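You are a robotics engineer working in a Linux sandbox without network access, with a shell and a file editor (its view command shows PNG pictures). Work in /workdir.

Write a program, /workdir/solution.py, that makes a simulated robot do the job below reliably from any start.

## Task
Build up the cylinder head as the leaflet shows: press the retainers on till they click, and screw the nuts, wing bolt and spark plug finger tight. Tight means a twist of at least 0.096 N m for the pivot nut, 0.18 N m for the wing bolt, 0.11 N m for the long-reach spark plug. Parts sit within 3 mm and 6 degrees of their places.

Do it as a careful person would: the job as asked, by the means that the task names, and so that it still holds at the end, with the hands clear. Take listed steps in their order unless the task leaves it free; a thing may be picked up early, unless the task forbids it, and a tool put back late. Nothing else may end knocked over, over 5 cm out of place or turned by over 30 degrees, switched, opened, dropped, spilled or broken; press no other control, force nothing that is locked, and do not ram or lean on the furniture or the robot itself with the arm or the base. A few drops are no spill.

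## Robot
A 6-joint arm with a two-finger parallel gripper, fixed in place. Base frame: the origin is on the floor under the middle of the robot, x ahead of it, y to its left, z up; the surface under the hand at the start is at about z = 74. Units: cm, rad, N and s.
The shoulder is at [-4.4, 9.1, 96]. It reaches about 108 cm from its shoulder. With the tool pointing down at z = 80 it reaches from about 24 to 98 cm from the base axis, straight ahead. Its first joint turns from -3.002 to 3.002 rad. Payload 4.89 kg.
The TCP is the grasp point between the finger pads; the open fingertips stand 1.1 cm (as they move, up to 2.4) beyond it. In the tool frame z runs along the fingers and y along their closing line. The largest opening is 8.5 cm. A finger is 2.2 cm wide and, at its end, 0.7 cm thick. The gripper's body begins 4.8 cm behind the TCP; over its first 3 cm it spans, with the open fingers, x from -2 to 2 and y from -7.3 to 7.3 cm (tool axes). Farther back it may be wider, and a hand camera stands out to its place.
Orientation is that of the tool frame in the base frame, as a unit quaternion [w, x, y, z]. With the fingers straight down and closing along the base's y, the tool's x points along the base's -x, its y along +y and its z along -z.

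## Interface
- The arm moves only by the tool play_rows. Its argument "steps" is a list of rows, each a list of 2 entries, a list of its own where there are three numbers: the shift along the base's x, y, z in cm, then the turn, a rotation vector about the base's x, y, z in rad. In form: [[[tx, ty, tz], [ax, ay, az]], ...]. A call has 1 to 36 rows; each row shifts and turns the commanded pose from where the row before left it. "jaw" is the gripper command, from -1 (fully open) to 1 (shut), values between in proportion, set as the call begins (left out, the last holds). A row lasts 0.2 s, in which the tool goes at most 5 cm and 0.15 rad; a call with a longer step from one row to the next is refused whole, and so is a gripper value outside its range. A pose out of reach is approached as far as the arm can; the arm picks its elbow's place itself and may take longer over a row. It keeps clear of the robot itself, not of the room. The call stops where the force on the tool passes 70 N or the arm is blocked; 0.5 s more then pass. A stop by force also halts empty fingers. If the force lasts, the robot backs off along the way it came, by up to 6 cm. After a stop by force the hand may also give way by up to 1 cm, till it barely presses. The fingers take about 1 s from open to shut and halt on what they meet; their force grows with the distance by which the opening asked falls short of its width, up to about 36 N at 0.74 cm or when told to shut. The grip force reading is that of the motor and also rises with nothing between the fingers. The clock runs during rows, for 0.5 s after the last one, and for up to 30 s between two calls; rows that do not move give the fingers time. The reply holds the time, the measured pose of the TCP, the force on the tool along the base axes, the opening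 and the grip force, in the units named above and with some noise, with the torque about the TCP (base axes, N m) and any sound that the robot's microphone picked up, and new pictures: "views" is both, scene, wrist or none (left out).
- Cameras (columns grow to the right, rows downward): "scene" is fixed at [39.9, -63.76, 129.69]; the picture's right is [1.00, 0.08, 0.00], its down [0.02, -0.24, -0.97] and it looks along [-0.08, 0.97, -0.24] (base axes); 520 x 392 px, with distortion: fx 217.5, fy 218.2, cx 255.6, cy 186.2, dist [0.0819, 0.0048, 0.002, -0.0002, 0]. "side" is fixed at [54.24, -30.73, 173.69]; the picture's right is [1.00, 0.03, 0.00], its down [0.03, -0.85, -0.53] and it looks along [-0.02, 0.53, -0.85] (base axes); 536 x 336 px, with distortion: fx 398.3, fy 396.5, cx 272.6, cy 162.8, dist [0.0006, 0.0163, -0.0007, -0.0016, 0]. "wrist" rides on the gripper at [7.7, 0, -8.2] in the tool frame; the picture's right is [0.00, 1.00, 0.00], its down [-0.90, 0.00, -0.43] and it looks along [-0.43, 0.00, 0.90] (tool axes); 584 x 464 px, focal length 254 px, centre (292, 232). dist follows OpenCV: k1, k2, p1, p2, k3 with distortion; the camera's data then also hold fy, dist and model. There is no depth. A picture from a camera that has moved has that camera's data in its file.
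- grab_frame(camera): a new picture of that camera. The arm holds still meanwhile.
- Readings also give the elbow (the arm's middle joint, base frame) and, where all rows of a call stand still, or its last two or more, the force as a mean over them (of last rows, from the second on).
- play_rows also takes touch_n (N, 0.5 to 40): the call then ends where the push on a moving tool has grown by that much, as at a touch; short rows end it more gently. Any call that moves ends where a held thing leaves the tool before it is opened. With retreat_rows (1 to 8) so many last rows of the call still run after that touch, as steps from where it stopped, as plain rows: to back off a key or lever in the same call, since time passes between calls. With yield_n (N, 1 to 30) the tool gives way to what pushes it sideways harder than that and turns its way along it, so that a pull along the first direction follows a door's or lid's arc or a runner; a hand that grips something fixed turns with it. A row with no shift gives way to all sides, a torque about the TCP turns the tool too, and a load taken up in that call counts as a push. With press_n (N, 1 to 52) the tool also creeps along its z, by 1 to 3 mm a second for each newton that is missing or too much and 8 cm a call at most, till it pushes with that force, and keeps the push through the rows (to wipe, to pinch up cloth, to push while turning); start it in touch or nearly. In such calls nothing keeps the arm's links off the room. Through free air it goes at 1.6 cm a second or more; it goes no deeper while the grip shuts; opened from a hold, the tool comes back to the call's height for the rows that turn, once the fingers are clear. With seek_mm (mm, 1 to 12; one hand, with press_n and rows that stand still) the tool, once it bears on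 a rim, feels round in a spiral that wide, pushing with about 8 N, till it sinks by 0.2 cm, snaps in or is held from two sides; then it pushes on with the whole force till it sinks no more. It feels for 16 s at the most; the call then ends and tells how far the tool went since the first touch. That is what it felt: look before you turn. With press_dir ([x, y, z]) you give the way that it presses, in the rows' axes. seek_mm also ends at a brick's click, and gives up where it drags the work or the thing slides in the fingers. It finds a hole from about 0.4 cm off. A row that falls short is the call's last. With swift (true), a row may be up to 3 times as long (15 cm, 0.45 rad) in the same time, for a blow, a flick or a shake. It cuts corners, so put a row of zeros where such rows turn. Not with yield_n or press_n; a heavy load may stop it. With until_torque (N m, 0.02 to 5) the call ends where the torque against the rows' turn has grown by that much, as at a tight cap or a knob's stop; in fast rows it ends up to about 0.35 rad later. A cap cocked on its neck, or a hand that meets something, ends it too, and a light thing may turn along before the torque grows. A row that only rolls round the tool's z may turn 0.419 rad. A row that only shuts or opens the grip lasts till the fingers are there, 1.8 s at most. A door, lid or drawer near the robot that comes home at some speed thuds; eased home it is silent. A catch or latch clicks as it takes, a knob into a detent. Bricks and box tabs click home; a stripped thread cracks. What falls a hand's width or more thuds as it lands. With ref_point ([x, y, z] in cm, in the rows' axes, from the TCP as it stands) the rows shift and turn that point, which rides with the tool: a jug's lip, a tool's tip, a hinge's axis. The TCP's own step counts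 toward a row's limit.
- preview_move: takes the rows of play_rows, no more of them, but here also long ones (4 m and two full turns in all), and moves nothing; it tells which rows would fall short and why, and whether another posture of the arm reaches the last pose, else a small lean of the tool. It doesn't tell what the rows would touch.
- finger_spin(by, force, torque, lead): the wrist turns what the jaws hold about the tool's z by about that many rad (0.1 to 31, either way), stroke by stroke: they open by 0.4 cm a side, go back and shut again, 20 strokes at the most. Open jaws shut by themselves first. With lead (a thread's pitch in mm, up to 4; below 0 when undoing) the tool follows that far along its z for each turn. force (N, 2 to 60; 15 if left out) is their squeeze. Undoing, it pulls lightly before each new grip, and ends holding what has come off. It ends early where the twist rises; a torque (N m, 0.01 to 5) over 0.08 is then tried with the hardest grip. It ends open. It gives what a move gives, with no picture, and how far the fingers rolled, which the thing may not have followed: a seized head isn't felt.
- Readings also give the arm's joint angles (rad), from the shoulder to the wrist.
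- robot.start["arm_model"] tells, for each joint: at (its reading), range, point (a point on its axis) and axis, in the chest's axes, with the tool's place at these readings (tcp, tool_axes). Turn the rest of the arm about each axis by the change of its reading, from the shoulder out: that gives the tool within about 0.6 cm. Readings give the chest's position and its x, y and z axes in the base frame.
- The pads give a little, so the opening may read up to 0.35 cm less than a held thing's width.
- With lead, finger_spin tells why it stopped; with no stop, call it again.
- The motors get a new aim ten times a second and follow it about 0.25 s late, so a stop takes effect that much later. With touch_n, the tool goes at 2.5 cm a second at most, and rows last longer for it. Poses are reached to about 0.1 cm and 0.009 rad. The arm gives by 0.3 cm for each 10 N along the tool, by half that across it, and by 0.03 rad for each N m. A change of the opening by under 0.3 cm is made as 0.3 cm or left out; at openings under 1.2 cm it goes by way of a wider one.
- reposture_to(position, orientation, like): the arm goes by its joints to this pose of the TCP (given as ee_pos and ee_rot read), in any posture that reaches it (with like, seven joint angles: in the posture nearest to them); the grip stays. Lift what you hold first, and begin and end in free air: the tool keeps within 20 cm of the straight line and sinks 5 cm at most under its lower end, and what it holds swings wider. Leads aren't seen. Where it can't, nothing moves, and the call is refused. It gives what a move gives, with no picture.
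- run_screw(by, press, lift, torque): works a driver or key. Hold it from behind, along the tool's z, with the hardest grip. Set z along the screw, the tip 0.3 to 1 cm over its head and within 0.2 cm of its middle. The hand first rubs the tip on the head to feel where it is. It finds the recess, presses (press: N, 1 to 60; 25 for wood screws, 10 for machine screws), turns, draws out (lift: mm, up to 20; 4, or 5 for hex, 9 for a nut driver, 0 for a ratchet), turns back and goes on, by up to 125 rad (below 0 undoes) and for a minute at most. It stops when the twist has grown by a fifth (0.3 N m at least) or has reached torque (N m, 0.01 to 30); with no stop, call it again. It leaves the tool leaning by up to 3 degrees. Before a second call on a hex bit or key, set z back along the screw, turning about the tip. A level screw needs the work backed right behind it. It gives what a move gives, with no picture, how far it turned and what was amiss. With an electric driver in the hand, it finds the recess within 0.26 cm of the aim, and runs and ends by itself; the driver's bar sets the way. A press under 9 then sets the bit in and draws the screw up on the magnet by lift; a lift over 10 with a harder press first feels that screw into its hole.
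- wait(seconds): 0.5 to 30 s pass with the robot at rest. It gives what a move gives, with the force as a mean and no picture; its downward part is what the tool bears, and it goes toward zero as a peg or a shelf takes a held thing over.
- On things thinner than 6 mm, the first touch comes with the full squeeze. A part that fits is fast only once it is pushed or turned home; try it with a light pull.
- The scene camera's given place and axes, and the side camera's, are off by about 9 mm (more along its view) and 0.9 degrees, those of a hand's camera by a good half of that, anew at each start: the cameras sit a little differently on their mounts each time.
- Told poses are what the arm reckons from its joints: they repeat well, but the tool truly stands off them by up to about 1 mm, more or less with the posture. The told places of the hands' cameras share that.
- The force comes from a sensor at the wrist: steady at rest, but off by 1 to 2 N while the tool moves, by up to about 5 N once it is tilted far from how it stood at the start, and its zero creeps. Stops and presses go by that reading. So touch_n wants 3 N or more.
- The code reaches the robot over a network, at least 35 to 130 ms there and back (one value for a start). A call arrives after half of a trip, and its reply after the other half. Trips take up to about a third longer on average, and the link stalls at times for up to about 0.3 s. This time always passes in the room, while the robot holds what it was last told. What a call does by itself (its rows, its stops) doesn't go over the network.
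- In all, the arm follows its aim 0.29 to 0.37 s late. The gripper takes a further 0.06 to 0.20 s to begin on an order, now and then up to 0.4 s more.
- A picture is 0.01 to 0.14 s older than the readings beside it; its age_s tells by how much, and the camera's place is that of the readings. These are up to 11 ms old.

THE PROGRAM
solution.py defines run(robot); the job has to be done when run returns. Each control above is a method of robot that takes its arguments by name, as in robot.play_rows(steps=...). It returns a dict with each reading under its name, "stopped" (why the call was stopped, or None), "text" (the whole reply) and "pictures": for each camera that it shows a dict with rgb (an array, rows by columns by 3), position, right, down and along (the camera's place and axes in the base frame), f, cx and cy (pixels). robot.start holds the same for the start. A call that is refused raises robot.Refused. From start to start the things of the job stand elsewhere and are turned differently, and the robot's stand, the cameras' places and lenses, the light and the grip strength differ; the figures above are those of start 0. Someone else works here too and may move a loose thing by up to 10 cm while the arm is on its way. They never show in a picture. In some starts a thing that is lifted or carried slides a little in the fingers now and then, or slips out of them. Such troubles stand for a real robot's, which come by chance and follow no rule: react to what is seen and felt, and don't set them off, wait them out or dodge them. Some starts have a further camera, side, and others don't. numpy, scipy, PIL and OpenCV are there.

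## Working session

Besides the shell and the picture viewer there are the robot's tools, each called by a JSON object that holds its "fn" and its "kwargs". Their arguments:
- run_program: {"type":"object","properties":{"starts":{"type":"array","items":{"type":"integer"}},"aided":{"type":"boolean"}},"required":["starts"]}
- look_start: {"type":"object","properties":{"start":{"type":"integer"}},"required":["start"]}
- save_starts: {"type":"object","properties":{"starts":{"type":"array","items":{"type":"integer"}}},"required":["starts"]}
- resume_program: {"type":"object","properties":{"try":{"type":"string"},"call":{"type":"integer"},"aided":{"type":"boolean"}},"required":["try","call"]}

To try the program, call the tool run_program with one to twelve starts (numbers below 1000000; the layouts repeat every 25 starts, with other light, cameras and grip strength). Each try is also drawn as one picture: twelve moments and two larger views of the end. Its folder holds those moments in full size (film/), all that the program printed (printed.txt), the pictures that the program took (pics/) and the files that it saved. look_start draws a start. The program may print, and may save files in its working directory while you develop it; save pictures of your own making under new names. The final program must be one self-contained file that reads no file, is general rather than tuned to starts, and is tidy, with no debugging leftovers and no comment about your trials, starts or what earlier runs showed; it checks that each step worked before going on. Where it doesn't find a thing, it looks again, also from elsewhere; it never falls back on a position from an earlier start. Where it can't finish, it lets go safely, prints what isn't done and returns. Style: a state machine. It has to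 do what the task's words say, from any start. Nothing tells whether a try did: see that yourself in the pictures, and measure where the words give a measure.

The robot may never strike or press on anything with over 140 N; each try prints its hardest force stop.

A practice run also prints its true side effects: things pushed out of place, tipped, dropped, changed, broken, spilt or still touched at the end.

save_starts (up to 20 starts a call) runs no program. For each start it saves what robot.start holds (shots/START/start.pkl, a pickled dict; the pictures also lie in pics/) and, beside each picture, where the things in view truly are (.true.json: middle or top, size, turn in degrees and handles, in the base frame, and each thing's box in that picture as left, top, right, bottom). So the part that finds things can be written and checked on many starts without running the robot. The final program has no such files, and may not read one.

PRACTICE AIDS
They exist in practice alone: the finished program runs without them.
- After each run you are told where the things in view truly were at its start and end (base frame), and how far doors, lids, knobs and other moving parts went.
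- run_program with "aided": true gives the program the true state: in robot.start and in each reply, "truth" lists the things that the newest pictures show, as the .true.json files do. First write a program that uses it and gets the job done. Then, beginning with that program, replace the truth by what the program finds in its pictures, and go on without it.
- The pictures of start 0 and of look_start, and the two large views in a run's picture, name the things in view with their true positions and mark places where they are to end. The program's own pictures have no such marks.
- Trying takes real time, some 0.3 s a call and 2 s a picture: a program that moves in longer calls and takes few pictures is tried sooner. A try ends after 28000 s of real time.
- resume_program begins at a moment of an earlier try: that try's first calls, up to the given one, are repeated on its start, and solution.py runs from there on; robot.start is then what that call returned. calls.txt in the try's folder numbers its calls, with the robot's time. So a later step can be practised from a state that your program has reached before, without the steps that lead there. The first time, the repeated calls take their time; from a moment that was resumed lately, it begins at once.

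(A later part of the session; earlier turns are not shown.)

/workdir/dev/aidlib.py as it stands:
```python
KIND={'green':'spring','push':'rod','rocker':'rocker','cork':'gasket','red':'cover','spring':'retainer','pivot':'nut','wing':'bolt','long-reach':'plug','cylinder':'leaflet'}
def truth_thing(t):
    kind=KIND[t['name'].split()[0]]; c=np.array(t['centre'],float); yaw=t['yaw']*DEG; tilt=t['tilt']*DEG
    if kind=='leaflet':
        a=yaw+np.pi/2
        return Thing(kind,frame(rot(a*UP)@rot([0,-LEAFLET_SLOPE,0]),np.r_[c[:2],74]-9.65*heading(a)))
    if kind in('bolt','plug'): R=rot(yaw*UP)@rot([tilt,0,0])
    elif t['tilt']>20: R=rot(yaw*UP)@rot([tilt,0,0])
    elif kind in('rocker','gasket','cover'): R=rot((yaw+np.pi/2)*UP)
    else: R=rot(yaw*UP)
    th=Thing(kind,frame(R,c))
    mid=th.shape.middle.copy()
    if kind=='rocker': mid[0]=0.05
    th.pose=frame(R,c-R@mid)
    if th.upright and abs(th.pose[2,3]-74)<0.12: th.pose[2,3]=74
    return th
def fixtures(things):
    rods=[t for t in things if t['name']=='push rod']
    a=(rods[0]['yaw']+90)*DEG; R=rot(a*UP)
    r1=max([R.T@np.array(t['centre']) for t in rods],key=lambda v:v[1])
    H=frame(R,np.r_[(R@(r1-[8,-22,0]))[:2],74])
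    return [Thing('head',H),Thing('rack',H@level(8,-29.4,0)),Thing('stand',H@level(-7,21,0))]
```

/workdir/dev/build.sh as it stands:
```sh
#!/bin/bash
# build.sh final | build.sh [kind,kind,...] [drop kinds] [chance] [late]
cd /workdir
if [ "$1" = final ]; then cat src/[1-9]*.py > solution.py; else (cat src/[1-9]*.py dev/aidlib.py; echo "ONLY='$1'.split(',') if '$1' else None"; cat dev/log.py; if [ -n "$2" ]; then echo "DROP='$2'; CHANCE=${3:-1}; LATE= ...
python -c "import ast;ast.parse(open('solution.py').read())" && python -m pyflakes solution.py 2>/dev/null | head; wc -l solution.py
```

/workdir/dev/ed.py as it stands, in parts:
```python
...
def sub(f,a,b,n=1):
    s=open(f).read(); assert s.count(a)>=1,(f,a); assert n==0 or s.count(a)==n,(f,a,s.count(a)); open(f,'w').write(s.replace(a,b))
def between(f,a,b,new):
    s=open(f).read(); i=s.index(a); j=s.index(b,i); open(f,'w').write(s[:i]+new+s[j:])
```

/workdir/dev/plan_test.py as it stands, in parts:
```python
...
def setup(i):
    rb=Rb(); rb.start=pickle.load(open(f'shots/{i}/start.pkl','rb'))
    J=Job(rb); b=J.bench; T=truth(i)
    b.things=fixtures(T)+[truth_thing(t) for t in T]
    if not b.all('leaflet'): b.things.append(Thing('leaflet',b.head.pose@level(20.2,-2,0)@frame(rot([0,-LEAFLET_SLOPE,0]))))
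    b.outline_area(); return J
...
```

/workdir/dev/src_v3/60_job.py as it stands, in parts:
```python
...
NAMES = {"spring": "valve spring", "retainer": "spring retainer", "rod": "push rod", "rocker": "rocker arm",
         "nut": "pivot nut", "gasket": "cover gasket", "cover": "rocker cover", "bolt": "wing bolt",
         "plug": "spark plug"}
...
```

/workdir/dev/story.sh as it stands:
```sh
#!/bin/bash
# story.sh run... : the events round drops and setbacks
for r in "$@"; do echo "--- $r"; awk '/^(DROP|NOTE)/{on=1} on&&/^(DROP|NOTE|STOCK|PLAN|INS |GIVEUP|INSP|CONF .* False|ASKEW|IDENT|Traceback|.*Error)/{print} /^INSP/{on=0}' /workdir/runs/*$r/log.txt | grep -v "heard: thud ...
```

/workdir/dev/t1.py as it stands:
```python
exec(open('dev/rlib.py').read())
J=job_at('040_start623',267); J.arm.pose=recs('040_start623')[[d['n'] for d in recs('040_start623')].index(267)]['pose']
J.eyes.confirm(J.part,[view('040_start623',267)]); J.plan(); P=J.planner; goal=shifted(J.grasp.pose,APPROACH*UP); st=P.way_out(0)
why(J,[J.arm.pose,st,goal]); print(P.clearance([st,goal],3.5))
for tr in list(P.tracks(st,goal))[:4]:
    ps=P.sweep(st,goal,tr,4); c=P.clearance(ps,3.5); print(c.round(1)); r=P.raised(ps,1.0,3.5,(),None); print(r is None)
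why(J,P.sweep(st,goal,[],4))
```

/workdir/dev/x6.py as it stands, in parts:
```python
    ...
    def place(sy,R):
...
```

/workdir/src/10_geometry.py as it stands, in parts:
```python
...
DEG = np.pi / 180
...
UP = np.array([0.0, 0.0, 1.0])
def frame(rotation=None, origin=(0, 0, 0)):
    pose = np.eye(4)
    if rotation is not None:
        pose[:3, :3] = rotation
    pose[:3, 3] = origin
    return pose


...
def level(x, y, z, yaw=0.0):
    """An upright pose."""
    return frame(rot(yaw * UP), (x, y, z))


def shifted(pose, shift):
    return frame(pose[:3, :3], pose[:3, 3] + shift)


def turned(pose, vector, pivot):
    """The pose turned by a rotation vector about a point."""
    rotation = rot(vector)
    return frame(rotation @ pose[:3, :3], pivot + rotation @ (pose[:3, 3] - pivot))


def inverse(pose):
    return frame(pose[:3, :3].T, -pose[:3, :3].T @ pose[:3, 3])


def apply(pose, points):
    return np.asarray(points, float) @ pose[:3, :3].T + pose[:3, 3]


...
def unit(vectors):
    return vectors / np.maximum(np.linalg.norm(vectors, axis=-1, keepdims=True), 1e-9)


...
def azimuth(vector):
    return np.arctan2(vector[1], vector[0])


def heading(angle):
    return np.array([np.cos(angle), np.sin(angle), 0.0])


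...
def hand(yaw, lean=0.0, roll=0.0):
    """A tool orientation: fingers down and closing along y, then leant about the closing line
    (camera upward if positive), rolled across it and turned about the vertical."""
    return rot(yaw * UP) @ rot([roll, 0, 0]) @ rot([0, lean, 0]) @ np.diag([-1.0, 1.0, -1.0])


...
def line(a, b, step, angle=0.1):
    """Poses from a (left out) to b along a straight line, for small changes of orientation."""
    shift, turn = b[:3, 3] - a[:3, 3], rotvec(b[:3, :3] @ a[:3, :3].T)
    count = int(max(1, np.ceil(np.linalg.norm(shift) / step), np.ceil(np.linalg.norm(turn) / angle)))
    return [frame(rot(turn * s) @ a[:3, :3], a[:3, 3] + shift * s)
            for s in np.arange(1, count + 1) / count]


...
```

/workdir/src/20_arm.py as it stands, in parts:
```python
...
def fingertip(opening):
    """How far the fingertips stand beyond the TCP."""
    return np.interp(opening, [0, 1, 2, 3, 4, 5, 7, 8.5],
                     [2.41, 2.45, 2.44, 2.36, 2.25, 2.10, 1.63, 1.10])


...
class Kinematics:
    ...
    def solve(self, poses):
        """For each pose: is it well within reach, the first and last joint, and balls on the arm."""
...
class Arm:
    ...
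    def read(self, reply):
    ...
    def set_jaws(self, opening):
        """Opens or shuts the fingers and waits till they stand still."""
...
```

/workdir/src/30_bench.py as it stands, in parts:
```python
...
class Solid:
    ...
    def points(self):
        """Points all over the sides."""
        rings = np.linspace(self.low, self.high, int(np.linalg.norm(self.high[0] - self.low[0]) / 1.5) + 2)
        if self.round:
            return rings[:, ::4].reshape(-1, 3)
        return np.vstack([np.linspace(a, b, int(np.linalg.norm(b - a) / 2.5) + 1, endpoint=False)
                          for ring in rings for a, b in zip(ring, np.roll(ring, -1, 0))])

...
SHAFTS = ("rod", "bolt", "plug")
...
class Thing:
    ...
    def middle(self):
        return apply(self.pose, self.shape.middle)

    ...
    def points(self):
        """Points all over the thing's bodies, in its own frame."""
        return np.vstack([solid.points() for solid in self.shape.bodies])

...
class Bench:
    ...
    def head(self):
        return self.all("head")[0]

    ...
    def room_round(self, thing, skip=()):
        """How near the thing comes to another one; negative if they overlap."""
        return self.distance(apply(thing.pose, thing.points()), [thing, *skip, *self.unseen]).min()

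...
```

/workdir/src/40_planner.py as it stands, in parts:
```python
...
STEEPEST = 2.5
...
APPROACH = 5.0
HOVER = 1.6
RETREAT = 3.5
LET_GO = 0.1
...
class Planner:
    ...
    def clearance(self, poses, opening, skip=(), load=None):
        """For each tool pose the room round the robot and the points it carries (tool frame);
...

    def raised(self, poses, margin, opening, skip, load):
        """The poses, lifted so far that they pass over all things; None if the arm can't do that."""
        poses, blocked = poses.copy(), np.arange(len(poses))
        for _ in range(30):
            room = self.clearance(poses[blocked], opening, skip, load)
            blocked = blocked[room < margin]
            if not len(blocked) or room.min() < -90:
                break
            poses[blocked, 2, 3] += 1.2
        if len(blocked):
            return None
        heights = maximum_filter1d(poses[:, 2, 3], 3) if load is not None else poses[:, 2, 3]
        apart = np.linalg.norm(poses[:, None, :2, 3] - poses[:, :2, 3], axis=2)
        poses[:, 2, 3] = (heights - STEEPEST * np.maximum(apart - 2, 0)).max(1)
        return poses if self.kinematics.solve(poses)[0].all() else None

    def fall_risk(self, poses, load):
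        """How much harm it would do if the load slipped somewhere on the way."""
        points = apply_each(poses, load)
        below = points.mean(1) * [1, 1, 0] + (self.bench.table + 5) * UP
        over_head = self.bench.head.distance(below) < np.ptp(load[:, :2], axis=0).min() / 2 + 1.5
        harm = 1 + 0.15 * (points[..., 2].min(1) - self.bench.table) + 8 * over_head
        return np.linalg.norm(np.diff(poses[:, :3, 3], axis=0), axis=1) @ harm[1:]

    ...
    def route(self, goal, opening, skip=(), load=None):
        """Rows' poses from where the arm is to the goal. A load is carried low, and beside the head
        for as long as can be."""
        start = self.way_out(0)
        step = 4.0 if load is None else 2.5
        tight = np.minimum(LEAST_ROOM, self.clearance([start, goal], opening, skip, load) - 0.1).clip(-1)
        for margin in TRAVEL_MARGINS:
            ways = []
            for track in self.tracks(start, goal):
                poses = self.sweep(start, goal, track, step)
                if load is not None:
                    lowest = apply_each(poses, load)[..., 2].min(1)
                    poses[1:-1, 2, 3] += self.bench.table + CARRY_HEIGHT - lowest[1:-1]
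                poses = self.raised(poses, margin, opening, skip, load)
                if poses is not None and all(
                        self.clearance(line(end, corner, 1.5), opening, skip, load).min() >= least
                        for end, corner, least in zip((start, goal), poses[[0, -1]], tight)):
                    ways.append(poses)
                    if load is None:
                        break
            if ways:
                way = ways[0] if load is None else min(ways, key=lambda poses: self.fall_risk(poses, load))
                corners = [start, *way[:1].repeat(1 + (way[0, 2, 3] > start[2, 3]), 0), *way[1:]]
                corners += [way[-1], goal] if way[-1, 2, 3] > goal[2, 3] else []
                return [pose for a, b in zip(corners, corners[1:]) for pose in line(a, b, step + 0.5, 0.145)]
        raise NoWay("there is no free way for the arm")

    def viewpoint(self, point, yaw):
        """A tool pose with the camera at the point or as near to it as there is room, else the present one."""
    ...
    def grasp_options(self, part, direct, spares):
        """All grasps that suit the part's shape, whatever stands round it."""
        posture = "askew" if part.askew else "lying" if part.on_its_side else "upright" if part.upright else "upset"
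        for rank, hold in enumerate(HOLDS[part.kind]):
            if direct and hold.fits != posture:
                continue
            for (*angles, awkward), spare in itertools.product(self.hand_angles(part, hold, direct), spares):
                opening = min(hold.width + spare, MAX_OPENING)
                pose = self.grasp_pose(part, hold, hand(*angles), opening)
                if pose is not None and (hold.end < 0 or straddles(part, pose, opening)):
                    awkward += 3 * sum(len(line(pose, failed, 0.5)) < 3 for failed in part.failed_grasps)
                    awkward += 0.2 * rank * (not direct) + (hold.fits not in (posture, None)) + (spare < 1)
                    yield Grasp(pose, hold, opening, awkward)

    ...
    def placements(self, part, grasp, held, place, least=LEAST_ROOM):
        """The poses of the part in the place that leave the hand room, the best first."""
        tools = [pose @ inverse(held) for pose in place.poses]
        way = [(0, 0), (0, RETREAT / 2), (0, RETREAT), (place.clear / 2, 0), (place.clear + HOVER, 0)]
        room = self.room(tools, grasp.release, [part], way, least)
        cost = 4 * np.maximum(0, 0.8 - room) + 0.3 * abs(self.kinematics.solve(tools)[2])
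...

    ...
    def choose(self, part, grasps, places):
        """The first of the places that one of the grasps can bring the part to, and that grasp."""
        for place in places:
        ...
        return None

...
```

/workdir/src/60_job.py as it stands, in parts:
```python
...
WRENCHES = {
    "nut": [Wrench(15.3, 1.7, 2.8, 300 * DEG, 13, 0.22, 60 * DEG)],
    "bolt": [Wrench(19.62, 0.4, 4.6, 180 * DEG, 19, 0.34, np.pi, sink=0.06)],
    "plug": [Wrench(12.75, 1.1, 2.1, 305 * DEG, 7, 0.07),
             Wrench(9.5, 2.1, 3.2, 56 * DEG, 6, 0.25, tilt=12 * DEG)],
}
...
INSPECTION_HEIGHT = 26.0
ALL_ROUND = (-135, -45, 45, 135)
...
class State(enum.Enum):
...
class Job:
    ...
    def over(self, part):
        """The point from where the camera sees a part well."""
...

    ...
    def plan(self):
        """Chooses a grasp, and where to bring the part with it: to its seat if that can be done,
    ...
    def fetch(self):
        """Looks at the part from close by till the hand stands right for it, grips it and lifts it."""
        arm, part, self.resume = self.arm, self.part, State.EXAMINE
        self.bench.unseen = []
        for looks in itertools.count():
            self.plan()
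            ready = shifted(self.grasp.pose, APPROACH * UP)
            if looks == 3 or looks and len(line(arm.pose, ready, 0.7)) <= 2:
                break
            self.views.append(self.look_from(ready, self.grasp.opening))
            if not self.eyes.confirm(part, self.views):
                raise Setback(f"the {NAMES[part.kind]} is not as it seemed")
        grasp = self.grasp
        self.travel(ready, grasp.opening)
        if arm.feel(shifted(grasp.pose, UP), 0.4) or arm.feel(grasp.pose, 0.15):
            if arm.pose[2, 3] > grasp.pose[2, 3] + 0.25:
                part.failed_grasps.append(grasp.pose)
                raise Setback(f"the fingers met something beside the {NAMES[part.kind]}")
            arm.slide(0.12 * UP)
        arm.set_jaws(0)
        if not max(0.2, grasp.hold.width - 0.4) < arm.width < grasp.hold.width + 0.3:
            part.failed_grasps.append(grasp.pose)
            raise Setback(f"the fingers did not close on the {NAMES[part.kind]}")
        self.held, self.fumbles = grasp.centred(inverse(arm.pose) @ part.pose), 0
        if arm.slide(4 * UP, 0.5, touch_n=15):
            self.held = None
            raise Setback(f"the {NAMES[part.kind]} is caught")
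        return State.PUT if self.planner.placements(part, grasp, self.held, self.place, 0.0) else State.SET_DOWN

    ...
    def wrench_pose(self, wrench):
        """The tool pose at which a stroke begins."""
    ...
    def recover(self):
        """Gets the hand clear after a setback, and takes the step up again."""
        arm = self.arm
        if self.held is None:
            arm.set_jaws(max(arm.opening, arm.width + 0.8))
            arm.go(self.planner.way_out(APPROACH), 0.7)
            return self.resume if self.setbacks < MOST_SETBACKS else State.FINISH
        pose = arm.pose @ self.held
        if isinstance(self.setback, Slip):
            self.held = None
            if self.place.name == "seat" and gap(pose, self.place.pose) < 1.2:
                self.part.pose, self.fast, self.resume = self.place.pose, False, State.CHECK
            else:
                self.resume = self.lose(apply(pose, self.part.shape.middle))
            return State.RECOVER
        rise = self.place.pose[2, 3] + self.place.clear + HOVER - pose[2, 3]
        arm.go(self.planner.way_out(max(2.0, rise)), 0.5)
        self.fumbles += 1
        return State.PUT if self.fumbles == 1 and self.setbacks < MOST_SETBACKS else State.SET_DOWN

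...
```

```bash
cd /workdir && python - <<'EOF'
exec(open('dev/ed.py').read())
f='src/40_planner.py'
between(f,'    def raised(self','    def fall_risk','''    def drawn_in(self, poses):
        """The poses, drawn toward the robot as far as it takes to have them within reach."""
        poses = poses.copy()
        for _ in range(12):
            far = ~self.kinematics.solve(poses)[0]
            if not far.any():
                break
            poses[far, :2, 3] -= 0.8 * unit(poses[far, :2, 3])
        return poses

    def raised(self, poses, margin, opening, skip, load):
        """The poses, lifted so far that they pass over all things; None if the arm can't do that."""
        blocked = np.arange(len(poses))
        for _ in range(30):
            poses = self.drawn_in(poses)
            room = self.clearance(poses[blocked], opening, skip, load)
            blocked = blocked[room < margin]
            if not len(blocked) or room.min() < -90:
                break
            poses[blocked, 2, 3] += 1.2
        if len(blocked):
            return None
        heights = maximum_filter1d(poses[:, 2, 3], 3) if load is not None else poses[:, 2, 3]
        apart = np.linalg.norm(poses[:, None, :2, 3] - poses[:, :2, 3], axis=2)
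        poses[:, 2, 3] = (heights - STEEPEST * np.maximum(apart - 2, 0)).max(1)
        poses = self.drawn_in(poses)
        return poses if self.clearance(poses, opening, skip, load).min() > margin / 2 else None

''')
sub(f,'''                corners += [way[-1], goal] if way[-1, 2, 3] > goal[2, 3] else []
''','''                corners += [way[-1], goal] if not np.allclose(way[-1], goal, atol=0.01) else []
''')
sub(f,'''                    awkward += 3 * sum(len(line(pose, failed, 0.5)) < 3 for failed in part.failed_grasps)
                    awkward += 0.2 * rank * (not direct) + (hold.fits not in (posture, None)) + (spare < 1)
''','''                    depth = fingertip(hold.width) - apply(inverse(pose) @ part.pose, hold.point)[2]
                    awkward += 0 if direct else 0.2 * rank + 15 * max(0, 0.3 - depth)
                    awkward += 3 * sum(len(line(pose, failed, 0.5)) < 3 for failed in part.failed_grasps)
                    awkward += (hold.fits not in (posture, None)) + (spare < 1)
''')
f='src/60_job.py'
sub(f,'''                part.failed_grasps.append(grasp.pose)
                raise''','''                raise''')
sub(f,'''            part.failed_grasps.append(grasp.pose)
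            raise''','''            raise''')
sub(f,'''        if self.held is None:
            arm.set_jaws(max(''','''        if self.held is None:
            if self.resume is State.EXAMINE and self.grasp:
                self.part.failed_grasps.append(self.grasp.pose)
            arm.set_jaws(max(''')
EOF
cat > dev/route_test.py <<'EOF'
# offline: the whole job's travels with a perfect arm; route_test.py a b [jitter]
exec(open('dev/plan_test.py').read().split("if __name__")[0])
def walk(J,goal,opening,load=None,skip=()):
    P=J.planner; way=P.route(goal,opening,skip,load); c=P.clearance(way,opening,skip,load)
    if c.min()<0: J.flags.append('room%.1f'%c.min())
    J.arm.pose=goal; J.arm.roll=J.arm.kinematics.solve([goal])[2][0]
JIT=float(sys.argv[3]) if len(sys.argv)>3 else 0
for i in range(int(sys.argv[1]),int(sys.argv[2])):
    J=setup(i%25); b=J.bench; out=[]; t0=time.time(); P=J.planner; rng=np.random.default_rng(i)
    for p in b.things:
        if JIT and p.kind in NAMES and p.kind not in('rod','gasket'):
            old=p.pose
            for k in range(50):
                p.pose=shifted(turned(old,rng.uniform(-3,3)*UP,apply(old,p.shape.middle)),JIT*rng.random()*heading(rng.uniform(0,7)))
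                if b.room_round(p)>.5 and np.hypot(*p.middle[:2])<99: break
            else: p.pose=old
    while J.steps:
        st=J.steps[0]
        if J.choose() is State.SEARCH: J.steps.pop(0); continue
        p=J.part; J.flags=[]
        try:
            stage='look'; yaw=azimuth(p.middle); walk(J,P.viewpoint(J.over(p)-(12 if p.upright and p.kind in SHAFTS else 0)*heading(yaw),yaw),8.5)
            for k in range(5):
                stage='plan'; J.plan(); g=J.grasp; held=inverse(g.pose)@p.pose
                stage='ready'; walk(J,shifted(g.pose,APPROACH*UP),g.opening)
                pose=P.placements(p,g,held,J.place)[0]; J.arm.pose=shifted(g.pose,4*UP)
                stage='carry'; walk(J,shifted(pose,(J.place.clear+HOVER)*UP)@inverse(held),g.hold.width,apply(held,p.points()),[p])
                p.pose=pose if J.place.name!='table' else shifted(pose,-LET_GO*UP); t=pose@inverse(held); J.arm.pose=shifted(t,-RETREAT*t[:3,2])
                if J.place.name=='seat': break
                stage='examine'; yaw=azimuth(p.middle)+45*DEG; walk(J,P.viewpoint(J.over(p)-7*heading(yaw),yaw),8.5)
            else: J.flags.append('LOOP')
            if p.kind in WRENCHES:
                for w in WRENCHES[p.kind]: stage='wrench'; walk(J,shifted(J.wrench_pose(w),6*UP),w.opening)
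            stage='check'; pt=np.r_[p.middle[:2],b.table+INSPECTION_HEIGHT]; s0=J.arm.kinematics.solve([frame(hand(0),pt)])[2][0]
            for roll in ((-90,0) if p.kind=='plug' else ALL_ROUND): walk(J,frame(hand(s0-roll*DEG),pt),8.5)
        except Setback as e: J.flags.append('%s:%s r%.0f at%s'%(stage,str(e)[-22:],np.hypot(*p.middle[:2]),apply(inverse(b.head.pose),p.middle)[:2].round(0))); J.arm.pose=frame(hand(0),b.head.middle+25*UP)
        if J.flags: out.append((p.kind,J.flags))
        p.pose=b.head.pose@level(*st.at,st.ends); p.fitted=True; J.steps.pop(0)
    if out: print(i,'%.0fs'%(time.time()-t0),out,flush=True)
EOF
python dev/t1.py | tail -14 | head -4; (python dev/route_test.py 0 13 > /tmp/p3.txt 2>&1 & python dev/route_test.py 13 25 > /tmp/p4.txt 2>&1; wait); cat /tmp/p3.txt /tmp/p4.txt
```

```text
[3.5 3.5 3.5 3.5 3.5 3.5 2.4 2.4 2.7 3.5 3.5]
False
[ 3.5  3.5  3.5  1.9 -0.6 -0.9 -0.5  0.1  1.4  2.9  3.5  3.5  3.5  3.5  3.5  3.5  3.5  3.5  3.5  3.5  3.5]
False
```

```bash
cd /workdir && (timeout 560 python dev/route_test.py 25 50 10 > /tmp/p3.txt 2>&1 & timeout 560 python dev/route_test.py 50 75 10 > /tmp/p4.txt 2>&1; wait); cat /tmp/p3.txt /tmp/p4.txt
```

```text
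55 20s [('rocker', ['room-0.3'])]
```

```bash
cd /workdir && sed -i 's/; MOST_SETBACKS=9//' dev/build.sh && dev/build.sh "" spring,retainer,rod,rocker,nut,gasket,cover,bolt,plug 0.4 0
```

```text
2387 solution.py
```

{"fn": "run_program", "kwargs": {"starts": [723,700,701,703,704,708], "aided": true}}

```text
start 723: the program ran to its end; ended at 3275 s after 1323 calls; force stops 0; side effects: none; picture: runs/041_start723/film.png
truly, at the start (base frame, cm): green valve spring middle [54.4, -58.4, 75.2], turned 120.0 degrees; push rod middle [69.0, -37.0, 79.2], turned -90.0 degrees; rocker arm middle [79.4, -54.2, 74.7], turned -78.0 degrees; green valve spring middle [59.0, -34.9, 75.2], turned 164.0 degrees; push rod middle [69.0, -41.5, 79.2], turned -90.0 degrees; rocker arm middle [53.8, -49.9, 74.7], turned -101.0 degrees; cork cover gasket middle [53.8, 5.7, 75.5], turned -84.0 degrees; red rocker cover middle [71.6, 11.4, 78.0], turned 24.0 degrees; spring retainer middle [53.4, -39.9, 74.5], turned -64.0 degrees; pivot nut middle [66.2, -31.0, 74.6], turned -132.0 degrees; spring retainer middle [41.2, -51.5, 74.5], turned 126.0 degrees; pivot nut middle [77.3, -27.5, 74.6], turned -65.0 degrees; wing bolt middle [44.8, -35.0, 74.7], turned -16.0 degrees; long-reach spark plug middle [73.1, -43.0, 75.0], turned -25.0 degrees
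truly, at the end (base frame, cm): green valve spring middle [63.7, -12.4, 85.2], turned 44.0 degrees; push rod middle [58.6, -17.6, 82.7], turned 6.0 degrees; rocker arm middle [61.0, -12.3, 88.3], turned -89.0 degrees; green valve spring middle [63.6, -17.5, 85.2], turned 179.0 degrees; push rod middle [58.6, -12.3, 82.7], turned -60.0 degrees; rocker arm middle [61.0, -17.5, 88.3], turned -89.0 degrees; cork cover gasket middle [61.0, -14.9, 84.1], turned -90.0 degrees; red rocker cover middle [61.1, -14.9, 88.3], turned 90.0 degrees; spring retainer middle [63.6, -17.6, 86.7], turned 6.0 degrees; pivot nut middle [61.0, -17.6, 89.6], turned -165.0 degrees; spring retainer middle [63.6, -12.4, 86.7], turned -101.0 degrees; pivot nut middle [61.0, -12.4, 89.6], turned 21.0 degrees; wing bolt middle [61.0, -15.0, 89.6], turned 9.0 degrees; long-reach spark plug middle [61.0, -24.0, 84.6], turned 121.0 degrees; cylinder head leaflet middle [90.9, -17.0, 87.3], turned -90.0 degrees
left 0 calls 1323 cpu 227 |

start 700: the program ran to its end; ended at 1886 s after 639 calls; force stops 0; side effects: none; picture: runs/041_start700/film.png
truly, at the start (base frame, cm): green valve spring middle [75.7, 4.5, 75.2], turned 123.0 degrees; push rod middle [75.0, 29.7, 79.2], turned -45.0 degrees; rocker arm middle [62.8, 48.8, 74.7], turned -51.0 degrees; green valve spring middle [35.9, 28.8, 75.2], turned -144.0 degrees; push rod middle [78.1, 26.5, 79.2], turned -45.0 degrees; rocker arm middle [68.6, 42.4, 74.7], turned 113.0 degrees; cork cover gasket middle [33.3, 50.0, 75.5], turned -46.0 degrees; red rocker cover middle [39.6, 67.1, 78.0], turned 28.0 degrees; spring retainer middle [66.8, 20.0, 74.5], turned -3.0 degrees; pivot nut middle [68.6, 26.3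, 74.6], turned 177.0 degrees; spring retainer middle [65.8, 30.2, 74.5], turned -15.0 degrees; pivot nut middle [72.4, 22.2, 74.6], turned -101.0 degrees; wing bolt middle [90.0, 22.8, 74.7], turned 177.0 degrees; long-reach spark plug middle [81.7, 6.2, 75.0], turned -138.0 degrees
truly, at the end (base frame, cm): green valve spring middle [53.8, 43.3, 85.2], turned 45.0 degrees; push rod middle [53.9, 36.1, 82.7], turned -16.0 degrees; rocker arm middle [62.9, 54.8, 74.7], turned -137.0 degrees; green valve spring middle [57.5, 39.6, 85.2], turned 55.0 degrees; push rod middle [50.2, 39.7, 82.7], turned -10.0 degrees; rocker arm middle [68.3, 42.6, 74.7], turned 117.0 degrees; cork cover gasket middle [33.3, 50.0, 75.5], turned -46.0 degrees; red rocker cover middle [39.6, 67.1, 78.0], turned 28.0 degrees; spring retainer middle [53.7, 43.3, 86.7], turned 22.0 degrees; pivot nut middle [68.6, 26.3, 74.6], turned 177.0 degrees; spring retainer middle [57.4, 39.6, 86.7], turned -114.0 degrees; pivot nut middle [72.4, 22.2, 74.6], turned -101.0 degrees; wing bolt middle [90.0, 22.8, 74.7], turned 177.0 degrees; long-reach spark plug middle [81.7, 6.2, 75.0], turned -138.0 degrees; cylinder head leaflet middle [76.8, 57.2, 87.3], turned -45.0 degrees
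Not done, as the rocker arm cannot be taken where it is: rocker arm, rocker arm, pivot nut, pivot nut, cover gasket, rocker cover, wing bolt, spark plug
left 8 calls 639 cpu 385 |

start 701: the program ran to its end; ended at 3811 s after 1488 calls; force stops 0; side effects: none; picture: runs/041_start701/film.png
truly, at the start (base frame, cm): green valve spring middle [59.6, -33.1, 75.2], turned -158.0 degrees; push rod middle [79.0, -42.0, 79.2], turned -90.0 degrees; rocker arm middle [64.6, -39.4, 74.7], turned 96.0 degrees; green valve spring middle [60.5, -45.9, 75.2], turned 30.0 degrees; push rod middle [79.0, -46.5, 79.2], turned -90.0 degrees; rocker arm middle [86.0, -55.3, 74.7], turned 4.0 degrees; cork cover gasket middle [64.0, 1.0, 75.5], turned -90.0 degrees; red rocker cover middle [81.6, 6.3, 78.0], turned 118.0 degrees; spring retainer middle [50.5, -29.9, 74.5], turned -67.0 degrees; pivot nut middle [62.0, -57.6, 74.6], turned 73.0 degrees; spring retainer middle [87.3, -45.1, 74.5], turned 55.0 degrees; pivot nut middle [71.6, -38.6, 74.6], turned 125.0 degrees; wing bolt middle [79.8, -23.0, 74.7], turned -6.0 degrees; long-reach spark plug middle [78.6, -62.1, 75.0], turned -106.0 degrees
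truly, at the end (base frame, cm): green valve spring middle [73.6, -22.6, 85.2], turned -109.0 degrees; push rod middle [68.6, -22.6, 82.7], turned 97.0 degrees; rocker arm middle [71.0, -22.6, 88.3], turned -90.0 degrees; green valve spring middle [73.6, -17.4, 85.2], turned -45.0 degrees; push rod middle [68.6, -17.4, 82.7], turned -60.0 degrees; rocker arm middle [71.0, -17.4, 88.3], turned -90.0 degrees; cork cover gasket middle [71.0, -20.0, 84.1], turned -90.0 degrees; red rocker cover middle [71.0, -20.0, 88.3], turned 90.0 degrees; spring retainer middle [73.6, -22.6, 86.7], turned -112.0 degrees; pivot nut middle [71.0, -17.4, 89.6], turned 60.0 degrees; spring retainer middle [73.6, -17.4, 86.7], turned -173.0 degrees; pivot nut middle [71.0, -22.6, 89.6], turned 120.0 degrees; wing bolt middle [71.0, -20.0, 89.6], turned 20.0 degrees; long-reach spark plug middle [71.0, -29.0, 84.6], turned 134.0 degrees; cylinder head leaflet middle [100.9, -22.0, 87.3], turned -90.0 degrees
left 0 calls 1488 cpu 285 |

start 703: the program ran to its end; ended at 3008 s after 1207 calls; force stops 0; side effects: none; picture: runs/041_start703/film.png
truly, at the start (base frame, cm): green valve spring middle [39.8, -5.4, 75.2], turned 104.0 degrees; push rod middle [69.0, -32.0, 79.2], turned -90.0 degrees; rocker arm middle [41.6, -38.1, 74.7], turned -180.0 degrees; green valve spring middle [51.5, -22.4, 75.2], turned 40.0 degrees; push rod middle [69.0, -36.5, 79.2], turned -90.0 degrees; rocker arm middle [74.9, -47.4, 74.7], turned -139.0 degrees; cork cover gasket middle [54.3, 11.0, 75.5], turned -90.0 degrees; red rocker cover middle [72.6, 14.1, 78.0], turned 128.0 degrees; spring retainer middle [54.0, -55.0, 74.5], turned -94.0 degrees; pivot nut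 middle [48.1, -9.2, 74.6], turned -81.0 degrees; spring retainer middle [42.7, -16.4, 74.5], turned 36.0 degrees; pivot nut middle [58.5, -39.2, 74.6], turned -91.0 degrees; wing bolt middle [44.2, -49.3, 74.7], turned -150.0 degrees; long-reach spark plug middle [67.9, -14.7, 75.8], turned -175.0 degrees
truly, at the end (base frame, cm): green valve spring middle [63.6, -7.4, 85.2], turned 134.0 degrees; push rod middle [58.6, -12.5, 82.7], turned -60.0 degrees; rocker arm middle [61.0, -12.6, 88.3], turned -90.0 degrees; green valve spring middle [63.7, -12.6, 85.2], turned -166.0 degrees; push rod middle [58.5, -7.4, 82.7], turned -162.0 degrees; rocker arm middle [61.0, -7.4, 88.3], turned -89.0 degrees; cork cover gasket middle [60.9, -10.0, 84.1], turned 90.0 degrees; red rocker cover middle [60.9, -10.0, 88.3], turned -90.0 degrees; spring retainer middle [63.6, -7.4, 86.7], turned -63.0 degrees; pivot nut middle [61.0, -12.6, 89.6], turned -98.0 degrees; spring retainer middle [63.6, -12.6, 86.7], turned 39.0 degrees; pivot nut middle [61.0, -7.4, 89.6], turned -34.0 degrees; wing bolt middle [61.0, -10.0, 89.6], turned -169.0 degrees; long-reach spark plug middle [61.0, -19.0, 84.6], turned 120.0 degrees; cylinder head leaflet middle [88.0, -19.2, 87.3], turned -88.0 degrees
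left 0 calls 1207 cpu 171 |

start 704: the program ran to its end; ended at 2942 s after 1196 calls; force stops 0; side effects: none; picture: runs/041_start704/film.png
truly, at the start (base frame, cm): green valve spring middle [50.0, 64.5, 75.2], turned 147.0 degrees; push rod middle [64.3, 40.3, 79.2], turned -45.0 degrees; rocker arm middle [68.2, 21.9, 74.7], turned 65.0 degrees; green valve spring middle [59.9, 46.2, 75.2], turned 112.0 degrees; push rod middle [67.5, 37.1, 79.2], turned -45.0 degrees; rocker arm middle [41.3, 30.7, 74.7], turned -103.0 degrees; cork cover gasket middle [23.3, 60.1, 75.5], turned -45.0 degrees; red rocker cover middle [35.4, 69.7, 78.0], turned 25.0 degrees; spring retainer middle [51.9, 25.4, 74.5], turned -97.0 degrees; pivot nut middle [70.0, 14.6, 74.6], turned -90.0 degrees; spring retainer middle [62.6, 27.5, 74.5], turned -71.0 degrees; pivot nut middle [80.1, 41.9, 74.6], turned -135.0 degrees; wing bolt middle [55.4, 36.6, 74.7], turned 125.0 degrees; long-reach spark plug middle [66.6, 32.6, 75.0], turned 35.0 degrees
truly, at the end (base frame, cm): green valve spring middle [46.8, 50.2, 85.2], turned 1.0 degrees; push rod middle [43.2, 46.7, 82.7], turned -36.0 degrees; rocker arm middle [41.3, 52.0, 88.3], turned -45.0 degrees; green valve spring middle [43.1, 53.9, 85.2], turned 157.0 degrees; push rod middle [39.6, 50.3, 82.7], turned -30.0 degrees; rocker arm middle [45.0, 48.4, 88.3], turned -44.0 degrees; cork cover gasket middle [43.1, 50.2, 84.1], turned -45.0 degrees; red rocker cover middle [43.1, 50.2, 88.3], turned 134.0 degrees; spring retainer middle [46.8, 50.2, 86.7], turned -81.0 degrees; pivot nut middle [41.3, 52.0, 89.6], turned -44.0 degrees; spring retainer middle [43.1, 53.9, 86.7], turned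 156.0 degrees; pivot nut middle [45.0, 48.4, 89.6], turned -105.0 degrees; wing bolt middle [43.1, 50.2, 89.6], turned 56.0 degrees; long-reach spark plug middle [49.5, 43.8, 84.6], turned 45.0 degrees; cylinder head leaflet middle [65.7, 69.9, 87.3], turned -45.0 degrees
left 0 calls 1196 cpu 169 |

start 708: the program ran to its end; ended at 2997 s after 1173 calls; force stops 0; side effects: none; picture: runs/041_start708/film.png
truly, at the start (base frame, cm): green valve spring middle [41.3, -13.7, 75.2], turned -154.0 degrees; push rod middle [69.0, -32.0, 79.2], turned -90.0 degrees; rocker arm middle [74.5, -54.5, 74.7], turned -31.0 degrees; green valve spring middle [74.9, -47.5, 75.2], turned -18.0 degrees; push rod middle [69.0, -36.5, 79.2], turned -90.0 degrees; rocker arm middle [45.1, -5.9, 74.7], turned 10.0 degrees; cork cover gasket middle [54.0, 11.0, 75.5], turned -90.0 degrees; red rocker cover middle [70.9, 16.1, 78.0], turned 129.0 degrees; spring retainer middle [58.5, -30.9, 74.5], turned -117.0 degrees; pivot nut middle [52.1, -32.4, 74.6], turned -86.0 degrees; spring retainer middle [77.1, -32.1, 74.5], turned -47.0 degrees; pivot nut middle [48.3, -34.2, 74.6], turned 153.0 degrees; wing bolt middle [74.6, -8.6, 74.7], turned 33.0 degrees; long-reach spark plug middle [59.9, -48.4, 75.0], turned 23.0 degrees
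truly, at the end (base frame, cm): green valve spring middle [63.7, -12.6, 85.2], turned 99.0 degrees; push rod middle [58.6, -12.7, 82.7], turned -60.0 degrees; rocker arm middle [61.0, -7.3, 88.3], turned -91.0 degrees; green valve spring middle [63.6, -7.5, 85.2], turned 27.0 degrees; push rod middle [58.6, -7.4, 82.7], turned 118.0 degrees; rocker arm middle [61.0, -12.6, 88.3], turned -89.0 degrees; cork cover gasket middle [51.5, 4.9, 74.9], turned -168.0 degrees; red rocker cover middle [70.9, 16.1, 78.0], turned 129.0 degrees; spring retainer middle [63.6, -12.6, 86.7], turned -116.0 degrees; pivot nut middle [61.0, -12.6, 89.6], turned -39.0 degrees; spring retainer middle [63.6, -7.4, 86.7], turned -169.0 degrees; pivot nut middle [61.0, -7.4, 89.6], turned 146.0 degrees; wing bolt middle [74.6, -8.3, 74.7], turned 39.0 degrees; long-reach spark plug middle [59.9, -48.4, 75.0], turned 23.0 degrees
Not done, as the cover gasket cannot be taken where it is: cover gasket, rocker cover, wing bolt, spark plug
left 4 calls 1173 cpu 191 |
```

```bash
cd /workdir && W=100 dev/story.sh 041_start700 041_start708 | cut -c1-1900
```

```text
--- 041_start700
DROP spring 1/33 from (-18.6,6.8,5.5) lands [('(-20.3,5.0,1.2)', 0)] | NOTE put(spring): dropped | ASKEW none | STOCK spring 0.6 (35.9,28.8,75.2) [] | IDENT #127 0.8  err (0.0,0.0,0.0) tilt 0/0 | PLAN spring -> seat hold 0 tilt 0 cost 0.0 | INS spring seat 4 d(0.0,-0.0,0.0) | INSP spring like 0.8 off(0.0,-0.0,0.0)
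DROP spring 0/35 from (-9.2,-40.4,5.5) lands [('(-9.3,-40.4,1.2)', 0)] | NOTE put(spring): dropped | ASKEW none | STOCK spring 0.7 (75.8,4.5,75.2) [] | IDENT #214 0.7  err (0.0,0.0,0.0) tilt 0/0 | PLAN spring -> seat hold 0 tilt 0 cost 0.0 | INS spring seat 4 d(0.0,-0.0,0.0) | INSP spring like 0.8 off(0.0,0.0,0.0)
DROP retainer 17/29 from (16.0,-4.3,5.3) lands [('(15.5,-11.6,0.5)', 0)] | NOTE put(retainer): dropped | ASKEW 0.7 err (0.1,0.0,0.0) tilt 7/0 | IDENT #336 0.7  err (0.0,0.0,0.0) tilt 0/0 | PLAN retainer -> seat hold 0 tilt 0 cost 1.7 | INS retainer seat 4 d(0.0,-0.0,0.1) | INSP retainer like 0.6 off(0.0,0.0,0.0)
DROP rocker 20/24 from (-0.0,-2.5,19.3) lands [('(17.1,4.2,0.7)', 179)] | NOTE put(rocker): dropped | INSP rocker like 0.0 off(0.1,-0.1,-0.1) | ASKEW 0.6 err (-0.0,0.0,-0.1) tilt 4/179 | IDENT #516 0.6  err (0.0,0.1,0.0) tilt 180/179 | NOTE fetch(rocker): rocker arm cannot be taken where it is | IDENT #526 0.6  err (0.0,0.1,0.0) tilt 180/179 | NOTE fetch(rocker): rocker arm cannot be taken where it is | IDENT #536 0.6  err (-0.0,0.1,0.1) tilt 180/179 | NOTE fetch(rocker): rocker arm cannot be taken where it is | IDENT #546 0.6  err (0.0,0.1,0.1) tilt 180/179 | NOTE fetch(rocker): rocker arm cannot be taken where it is | IDENT #556 0.6  err (-0.0,0.1,0.1) tilt 180/179 | NOTE fetch(rocker): rocker arm cannot be taken where it is | IDENT #566 0.6  err (-0.0,0.1,0.1) tilt 180/179 | NOTE fetch(rocker): rocker arm cannot be taken where it is | IDENT #576 0.7  err (0.0,0.1,0.1) tilt 180/179 | NOTE fetch(rocker): rocker arm cannot be taken where it is | IDENT #586 0.6  err (-0.0,0.1,0.1) tilt 180/179 | NOTE fetch(rocker): rocker arm cannot be taken where it is | IDENT #596 0.6  err (-0.0,0.1,0.1) tilt 180/179 | NOTE fetch(rocker): rocker arm cannot be taken where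 it is | IDENT #606 0.6  err (0.0,0.1,0.1) tilt 180/179 | NOTE fetch(rocker): rocker arm cannot be taken where it is | IDENT #616 0.6  err (-0.0,0.1,0.1) tilt 180/179 | NOTE fetch(rocker): rocker arm cannot be taken where it is | IDENT #626 0.7  err (-0.0,0.1,0.1) tilt 180/179 | NOTE fetch(rocker): rocker arm cannot be taken where it is | IDENT #636 0.6  err (0.0,0.1,0.1) tilt 180/179 | NOTE fetch(rocker): rocker arm cannot be taken where it is | GIVEUP rocker rocker arm cannot be taken where it is | 
--- 041_start708
DROP spring 25/28 from (3.7,-3.9,18.7) lands [('(21.0,-25.9,1.2)', 0)] | NOTE put(spring): dropped | ASKEW 0.8 err (0.0,-0.0,0.0) tilt 1/0 | IDENT #128 0.8  err (0.0,-0.0,0.0) tilt 0/0 | PLAN spring -> seat hold 0 tilt 0 cost 0.0 | INS spring seat 4 d(0.0,0.0,0.0) | INSP spring like 0.8 off(0.0,0.0,0.0)
DROP retainer 11/19 from (12.3,-0.8,9.7) lands [('(16.6,-3.5,0.5)', 0)] | NOTE put(retainer): dropped | ASKEW 0.7 err (0.0,0.0,0.1) tilt 4/0 | IDENT #275 0.7  err (0.0,0.0,0.0) tilt 0/0 | PLAN retainer -> table hold 0 tilt 12 cost 2.5 | PLAN retainer -> table hold 0 tilt 12 cost 2.6 | INS retainer table 4 d(-0.0,-0.0,-0.0) | IDENT #298 0.7  err (0.0,-0.0,0.0) tilt 0/0 | PLAN retainer -> seat hold 0 tilt 0 cost 0.0 | INS retainer seat 4 d(-0.0,0.0,0.1) | INSP retainer like 0.7 off(-0.0,0.0,0.0)
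DROP rod 7/32 from (-6.9,-18.5,9.3) lands [('(-6.6,-20.3,0.3)', 90)] | NOTE put(rod): dropped | ASKEW 0.4 err (-0.1,0.0,0.0) tilt 84/90 | IDENT #421 0.6  err (0.1,-0.0,-0.0) tilt 90/90 | PLAN rod -> seat hold 1 tilt 45 cost 1.1 | INS rod seat 5 d(-0.0,-0.0,-0.0) | INSP rod like 0.3 off(-0.0,0.0,0.0)
DROP rocker 14/25 from (-8.0,-2.3,17.4) lands [('(-11.1,2.1,0.9)', 90)] | NOTE put(rocker): dropped | ASKEW 0.5 err (-0.0,0.0,0.0) tilt 87/90 | IDENT #512 0.5  err (-0.1,0.0,0.1) tilt 91/90 | PLAN rocker -> table hold 2 tilt 12 cost 1.2 | INS rocker table 4 d(-0.0,0.0,0.4) | IDENT #535 0.4  err (0.1,-0.1,0.0) tilt 91/90 | PLAN rocker -> table hold 3 tilt 24 cost 2.2 | PLAN rocker -> table hold 3 tilt 36 cost 4.5 | PLAN rocker -> table hold 3 tilt 36 cost 4.4 | INS rocker table 4 d(-0.0,-0.0,0.0) | IDENT #560 0.7  err (0.1,0.0,0.0) tilt 0/0 | PLAN rocker -> seat hold 0 tilt 0 cost 0.0 | INS rocker seat 4 d(0.0,0.0,0.0) | INSP rocker like 0.7 off(-0.0,-0.0,-0.0) | NOTE fetch(rocker): rocker arm is not as it seemed | IDENT #597 0.0  err (7.4,-0.3,0.0) tilt 0/0 | ASKEW 0.7 err (0.0,0.0,-0.0) tilt 1/0 | IDENT #647 0.5  err (0.0,0.0,-0.0) tilt 0/0 | PLAN rocker -> seat hold 0 tilt 0 cost 0.0 | INS rocker seat 4 d(-0.0,0.0,0.0) | INSP rocker like 0.6 off(0.0,0.0,0.0)
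DROP nut 17/20 from (-0.0,-2.6,19.4) lands [('(-21.3,6.8,0.6)', 0)] | NOTE put(nut): dropped | INSP nut like 0.2 off(-0.0,-0.0,-0.2) | ASKEW 0.6 err (0.1,0.0,-0.0) tilt 1/0 | IDENT #745 0.7  err (0.0,0.0,-0.0) tilt 0/0 | PLAN nut -> seat hold 2 tilt 0 cost 0.0 | INS nut seat 4 d(-0.0,0.0,0.2) | INSP nut like 0.6 off(-0.0,-0.0,0.0)
DROP nut 3/26 from (-18.4,-20.0,4.9) lands [('(-12.8,-24.0,0.6)', 0)] | NOTE put(nut): dropped | ASKEW none | STOCK nut 0.6 (48.2,-34.0,74.5) [] | IDENT #902 0.5  err (0.0,0.0,0.0) tilt 0/0 | PLAN nut -> seat hold 2 tilt 0 cost 0.0 | INS nut seat 4 d(0.0,-0.0,0.2) | INSP nut like 0.6 off(-0.0,0.0,0.0)
DROP gasket 18/35 from (-8.3,12.0,17.6) lands [('(-9.5,14.9,0.9)', 7)] | NOTE put(gasket): dropped | ASKEW 0.8 err (0.0,-0.0,0.0) tilt 7/7 | IDENT #1040 0.8 askew err (0.0,-0.0,0.0) tilt 7/7 | NOTE fetch(gasket): cover gasket cannot be taken where it is | IDENT #1050 0.8 askew err (-0.0,-0.0,0.0) tilt 7/7 | NOTE fetch(gasket): cover gasket cannot be taken where it is | IDENT #1060 0.8 askew err (0.0,-0.0,0.0) tilt 7/7 | NOTE fetch(gasket): cover gasket cannot be taken where it is | IDENT #1070 0.8 askew err (-0.0,-0.0,0.0) tilt 7/7 | NOTE fetch(gasket): cover gasket cannot be taken where it is | IDENT #1080 0.8 askew err (-0.0,-0.0,0.0) tilt 7/7 | NOTE fetch(gasket): cover gasket cannot be taken where it is | IDENT #1090 0.8 askew err (-0.0,-0.0,0.0) tilt 7/7 | NOTE fetch(gasket): cover gasket cannot be taken where it is | IDENT #1100 0.8 askew err (0.0,-0.0,0.0) tilt 7/7 | NOTE fetch(gasket): cover gasket cannot be taken where it is | IDENT #1110 0.8 askew err (-0.0,-0.0,0.0) tilt 7/7 | NOTE fetch(gasket): cover gasket cannot be taken where it is | IDENT #1120 0.8 askew err (-0.0,-0.0,0.0) tilt 7/7 | NOTE fetch(gasket): cover gasket cannot be taken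 where it is | IDENT #1130 0.8 askew err (-0.0,-0.0,0.0) tilt 7/7 | NOTE fetch(gasket): cover gasket cannot be taken where it is | IDENT #1140 0.8 askew err (-0.0,-0.0,0.0) tilt 7/7 | NOTE fetch(gasket): cover gasket cannot be taken where it is | IDENT #1150 0.8 askew err (0.0,-0.0,0.0) tilt 7/7 | NOTE fetch(gasket): cover gasket cannot be taken where it is | IDENT #1160 0.8 askew err (-0.0,-0.0,0.0) tilt 7/7 | NOTE fetch(gasket): cover gasket cannot be taken where it is | IDENT #1170 0.8 askew err (-0.0,-0.0,0.0) tilt 7/7 | NOTE fetch(gasket): cover gasket cannot be taken where it is | GIVEUP gasket cover gasket cannot be taken where it is | 
```

```bash
cd /workdir && for r in 723 701 703 704; do echo "--- $r"; grep -h "^DROP\|^NOTE\|^ASKEW\|^PLAN.*\(table\|rack\)" runs/041_start$r/log.txt | grep -v "thud\|dropped" | sed 's/ cpu.*//; s/ open.*//; s/\(\.[0-9]\)[0-9]/\1/g; s/the //g; s/ from ([^)]*)//; s/ err.*//; s/NOTE //' | uniq | tr '\n' '|' | sed 's/|DROP/\nDROP/g' | cut -c1-420; echo; done
```

```text
--- 723
DROP spring 9/34 lands [('(8.2,-36.7,4.1)', 0)]|search spring|ASKEW 0.7
DROP retainer 11/24 lands [('(-4.3,-16.6,0.4)', 180)]|search retainer|ASKEW 0.7|PLAN retainer -> table hold 1 tilt 36|fetch(retainer): part slipped out of fingers|search retainer|ASKEW 0.8
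DROP retainer 10/37 lands [('(-2.3,-36.2,0.4)', 0)]|search retainer|ASKEW 0.7|put(retainer): part slipped out of fingers|search retainer|ASKEW 0.6
DROP rod 7/30 lands [('(-5.8,-14.2,0.2)', 90)]|search rod|ASKEW 0.6|put(rocker): part slipped out of fingers|search rocker|ASKEW 0.6|fetch(nut): fingers did not close on pivot nut|search nut|ASKEW 0.2
DROP cover 3/26 lands [('(9.4,26.8,3.9)', 0)]|search cover|ASKEW none|PLAN plug -> table hold 4 tilt 0|

--- 701
DROP spring 12/27 lands [('(6.8,-16.3,1.0)', 90)]|search spring|ASKEW 0.6|PLAN spring -> table hold 1 tilt 38|fetch(spring): fingers did not close on valve spring|search spring|ASKEW 0.7|PLAN spring -> table hold 1 tilt 38
DROP spring 23/32 lands [('(16.0,-2.9,1.2)', 0)]|search spring|ASKEW 0.8
DROP retainer 12/26 lands [('(-1.6,-20.1,0.5)', 0)]|search retainer|ASKEW 0.7|PLAN retainer -> table hold 0 tilt 12
DROP rod 8/30 lands [('(-9.0,-13.5,0.3)', 90)]|search rod|ASKEW 0.5|fetch(rod): push rod cannot be taken where it is
DROP rocker 7/37 lands [('(-10.4,-15.1,0.9)', 90)]|search rocker|ASKEW 0.4|fetch(rocker): fingers did not close on rocker arm|PLAN rocker -> table hold 2 tilt 0|PLAN rocker -> table hold 3 tilt 36|PLAN rocker -> table hold 1 tilt 24
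DROP rocker 20/25 lands [('(-12.8,3.8,0.7)', 179)]|search rocker|ASKEW 0.6|PLAN rocker -> table hold 3 tilt 58|PLAN rocker -> table hold 3 tilt 36|PLAN bolt -> table hold 3 tilt 22
DROP bolt 0/31 lands [('(8.0,-2.8,0.7)', 85)]|search bolt|search(bolt): there is no room to look from|search bolt|ASKEW 0.3|PLAN bolt -> table hold 3 tilt 22|

--- 703
DROP spring 22/26 lands [('(9.2,-2.3,1.2)', 0)]|search spring|ASKEW 0.8|fasten(retainer): part slipped out of fingers|check(retainer): spring retainer is not fast
DROP rod 20/32 lands [('(-20.7,5.0,0.3)', 90)]|search rod|ASKEW 0.5|fetch(rod): push rod cannot be taken where it is
DROP rocker 20/22 lands [('(13.1,-7.6,0.9)', 90)]|search rocker|ASKEW 0.4|PLAN rocker -> table hold 2 tilt 0|PLAN rocker -> table hold 3 tilt 24
DROP nut 0/16 lands [('(-12.8,0.7,0.6)', 0)]|search nut|ASKEW none
DROP nut 12/25 lands [('(-8.6,-12.1,0.6)', 0)]|search nut|ASKEW 0.4|PLAN nut -> table hold 3 tilt 0
DROP cover 6/22 lands [('(6.8,20.5,4.3)', 2)]|search cover|ASKEW none|PLAN plug -> table hold 4 tilt 22|

--- 704
DROP spring 0/14 lands [('(14.9,5.2,1.2)', 0)]|search spring|ASKEW none
DROP retainer 0/31 lands [('(-2.2,-29.8,0.5)', 0)]|search retainer|ASKEW none
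DROP rod 3/21 lands [('(7.9,-21.8,5.3)', 3)]|search rod|ASKEW none
DROP rocker 12/24 lands [('(-14.8,-10.3,0.7)', 0)]|search rocker|ASKEW 0.3
DROP nut 14/24 lands [('(6.0,-16.0,0.6)', 0)]|search nut|ASKEW 0.6
DROP cover 7/19 lands [('(9.0,19.7,4.0)', 0)]|search cover|ASKEW none|PLAN bolt -> rack hold 2 tilt 45|PLAN plug -> table hold 0 tilt 0
DROP plug 20/25 lands [('(1.3,-33.3,1.0)', 90)]|search plug|ASKEW 0.4|PLAN plug -> table hold 1 tilt 0|
```

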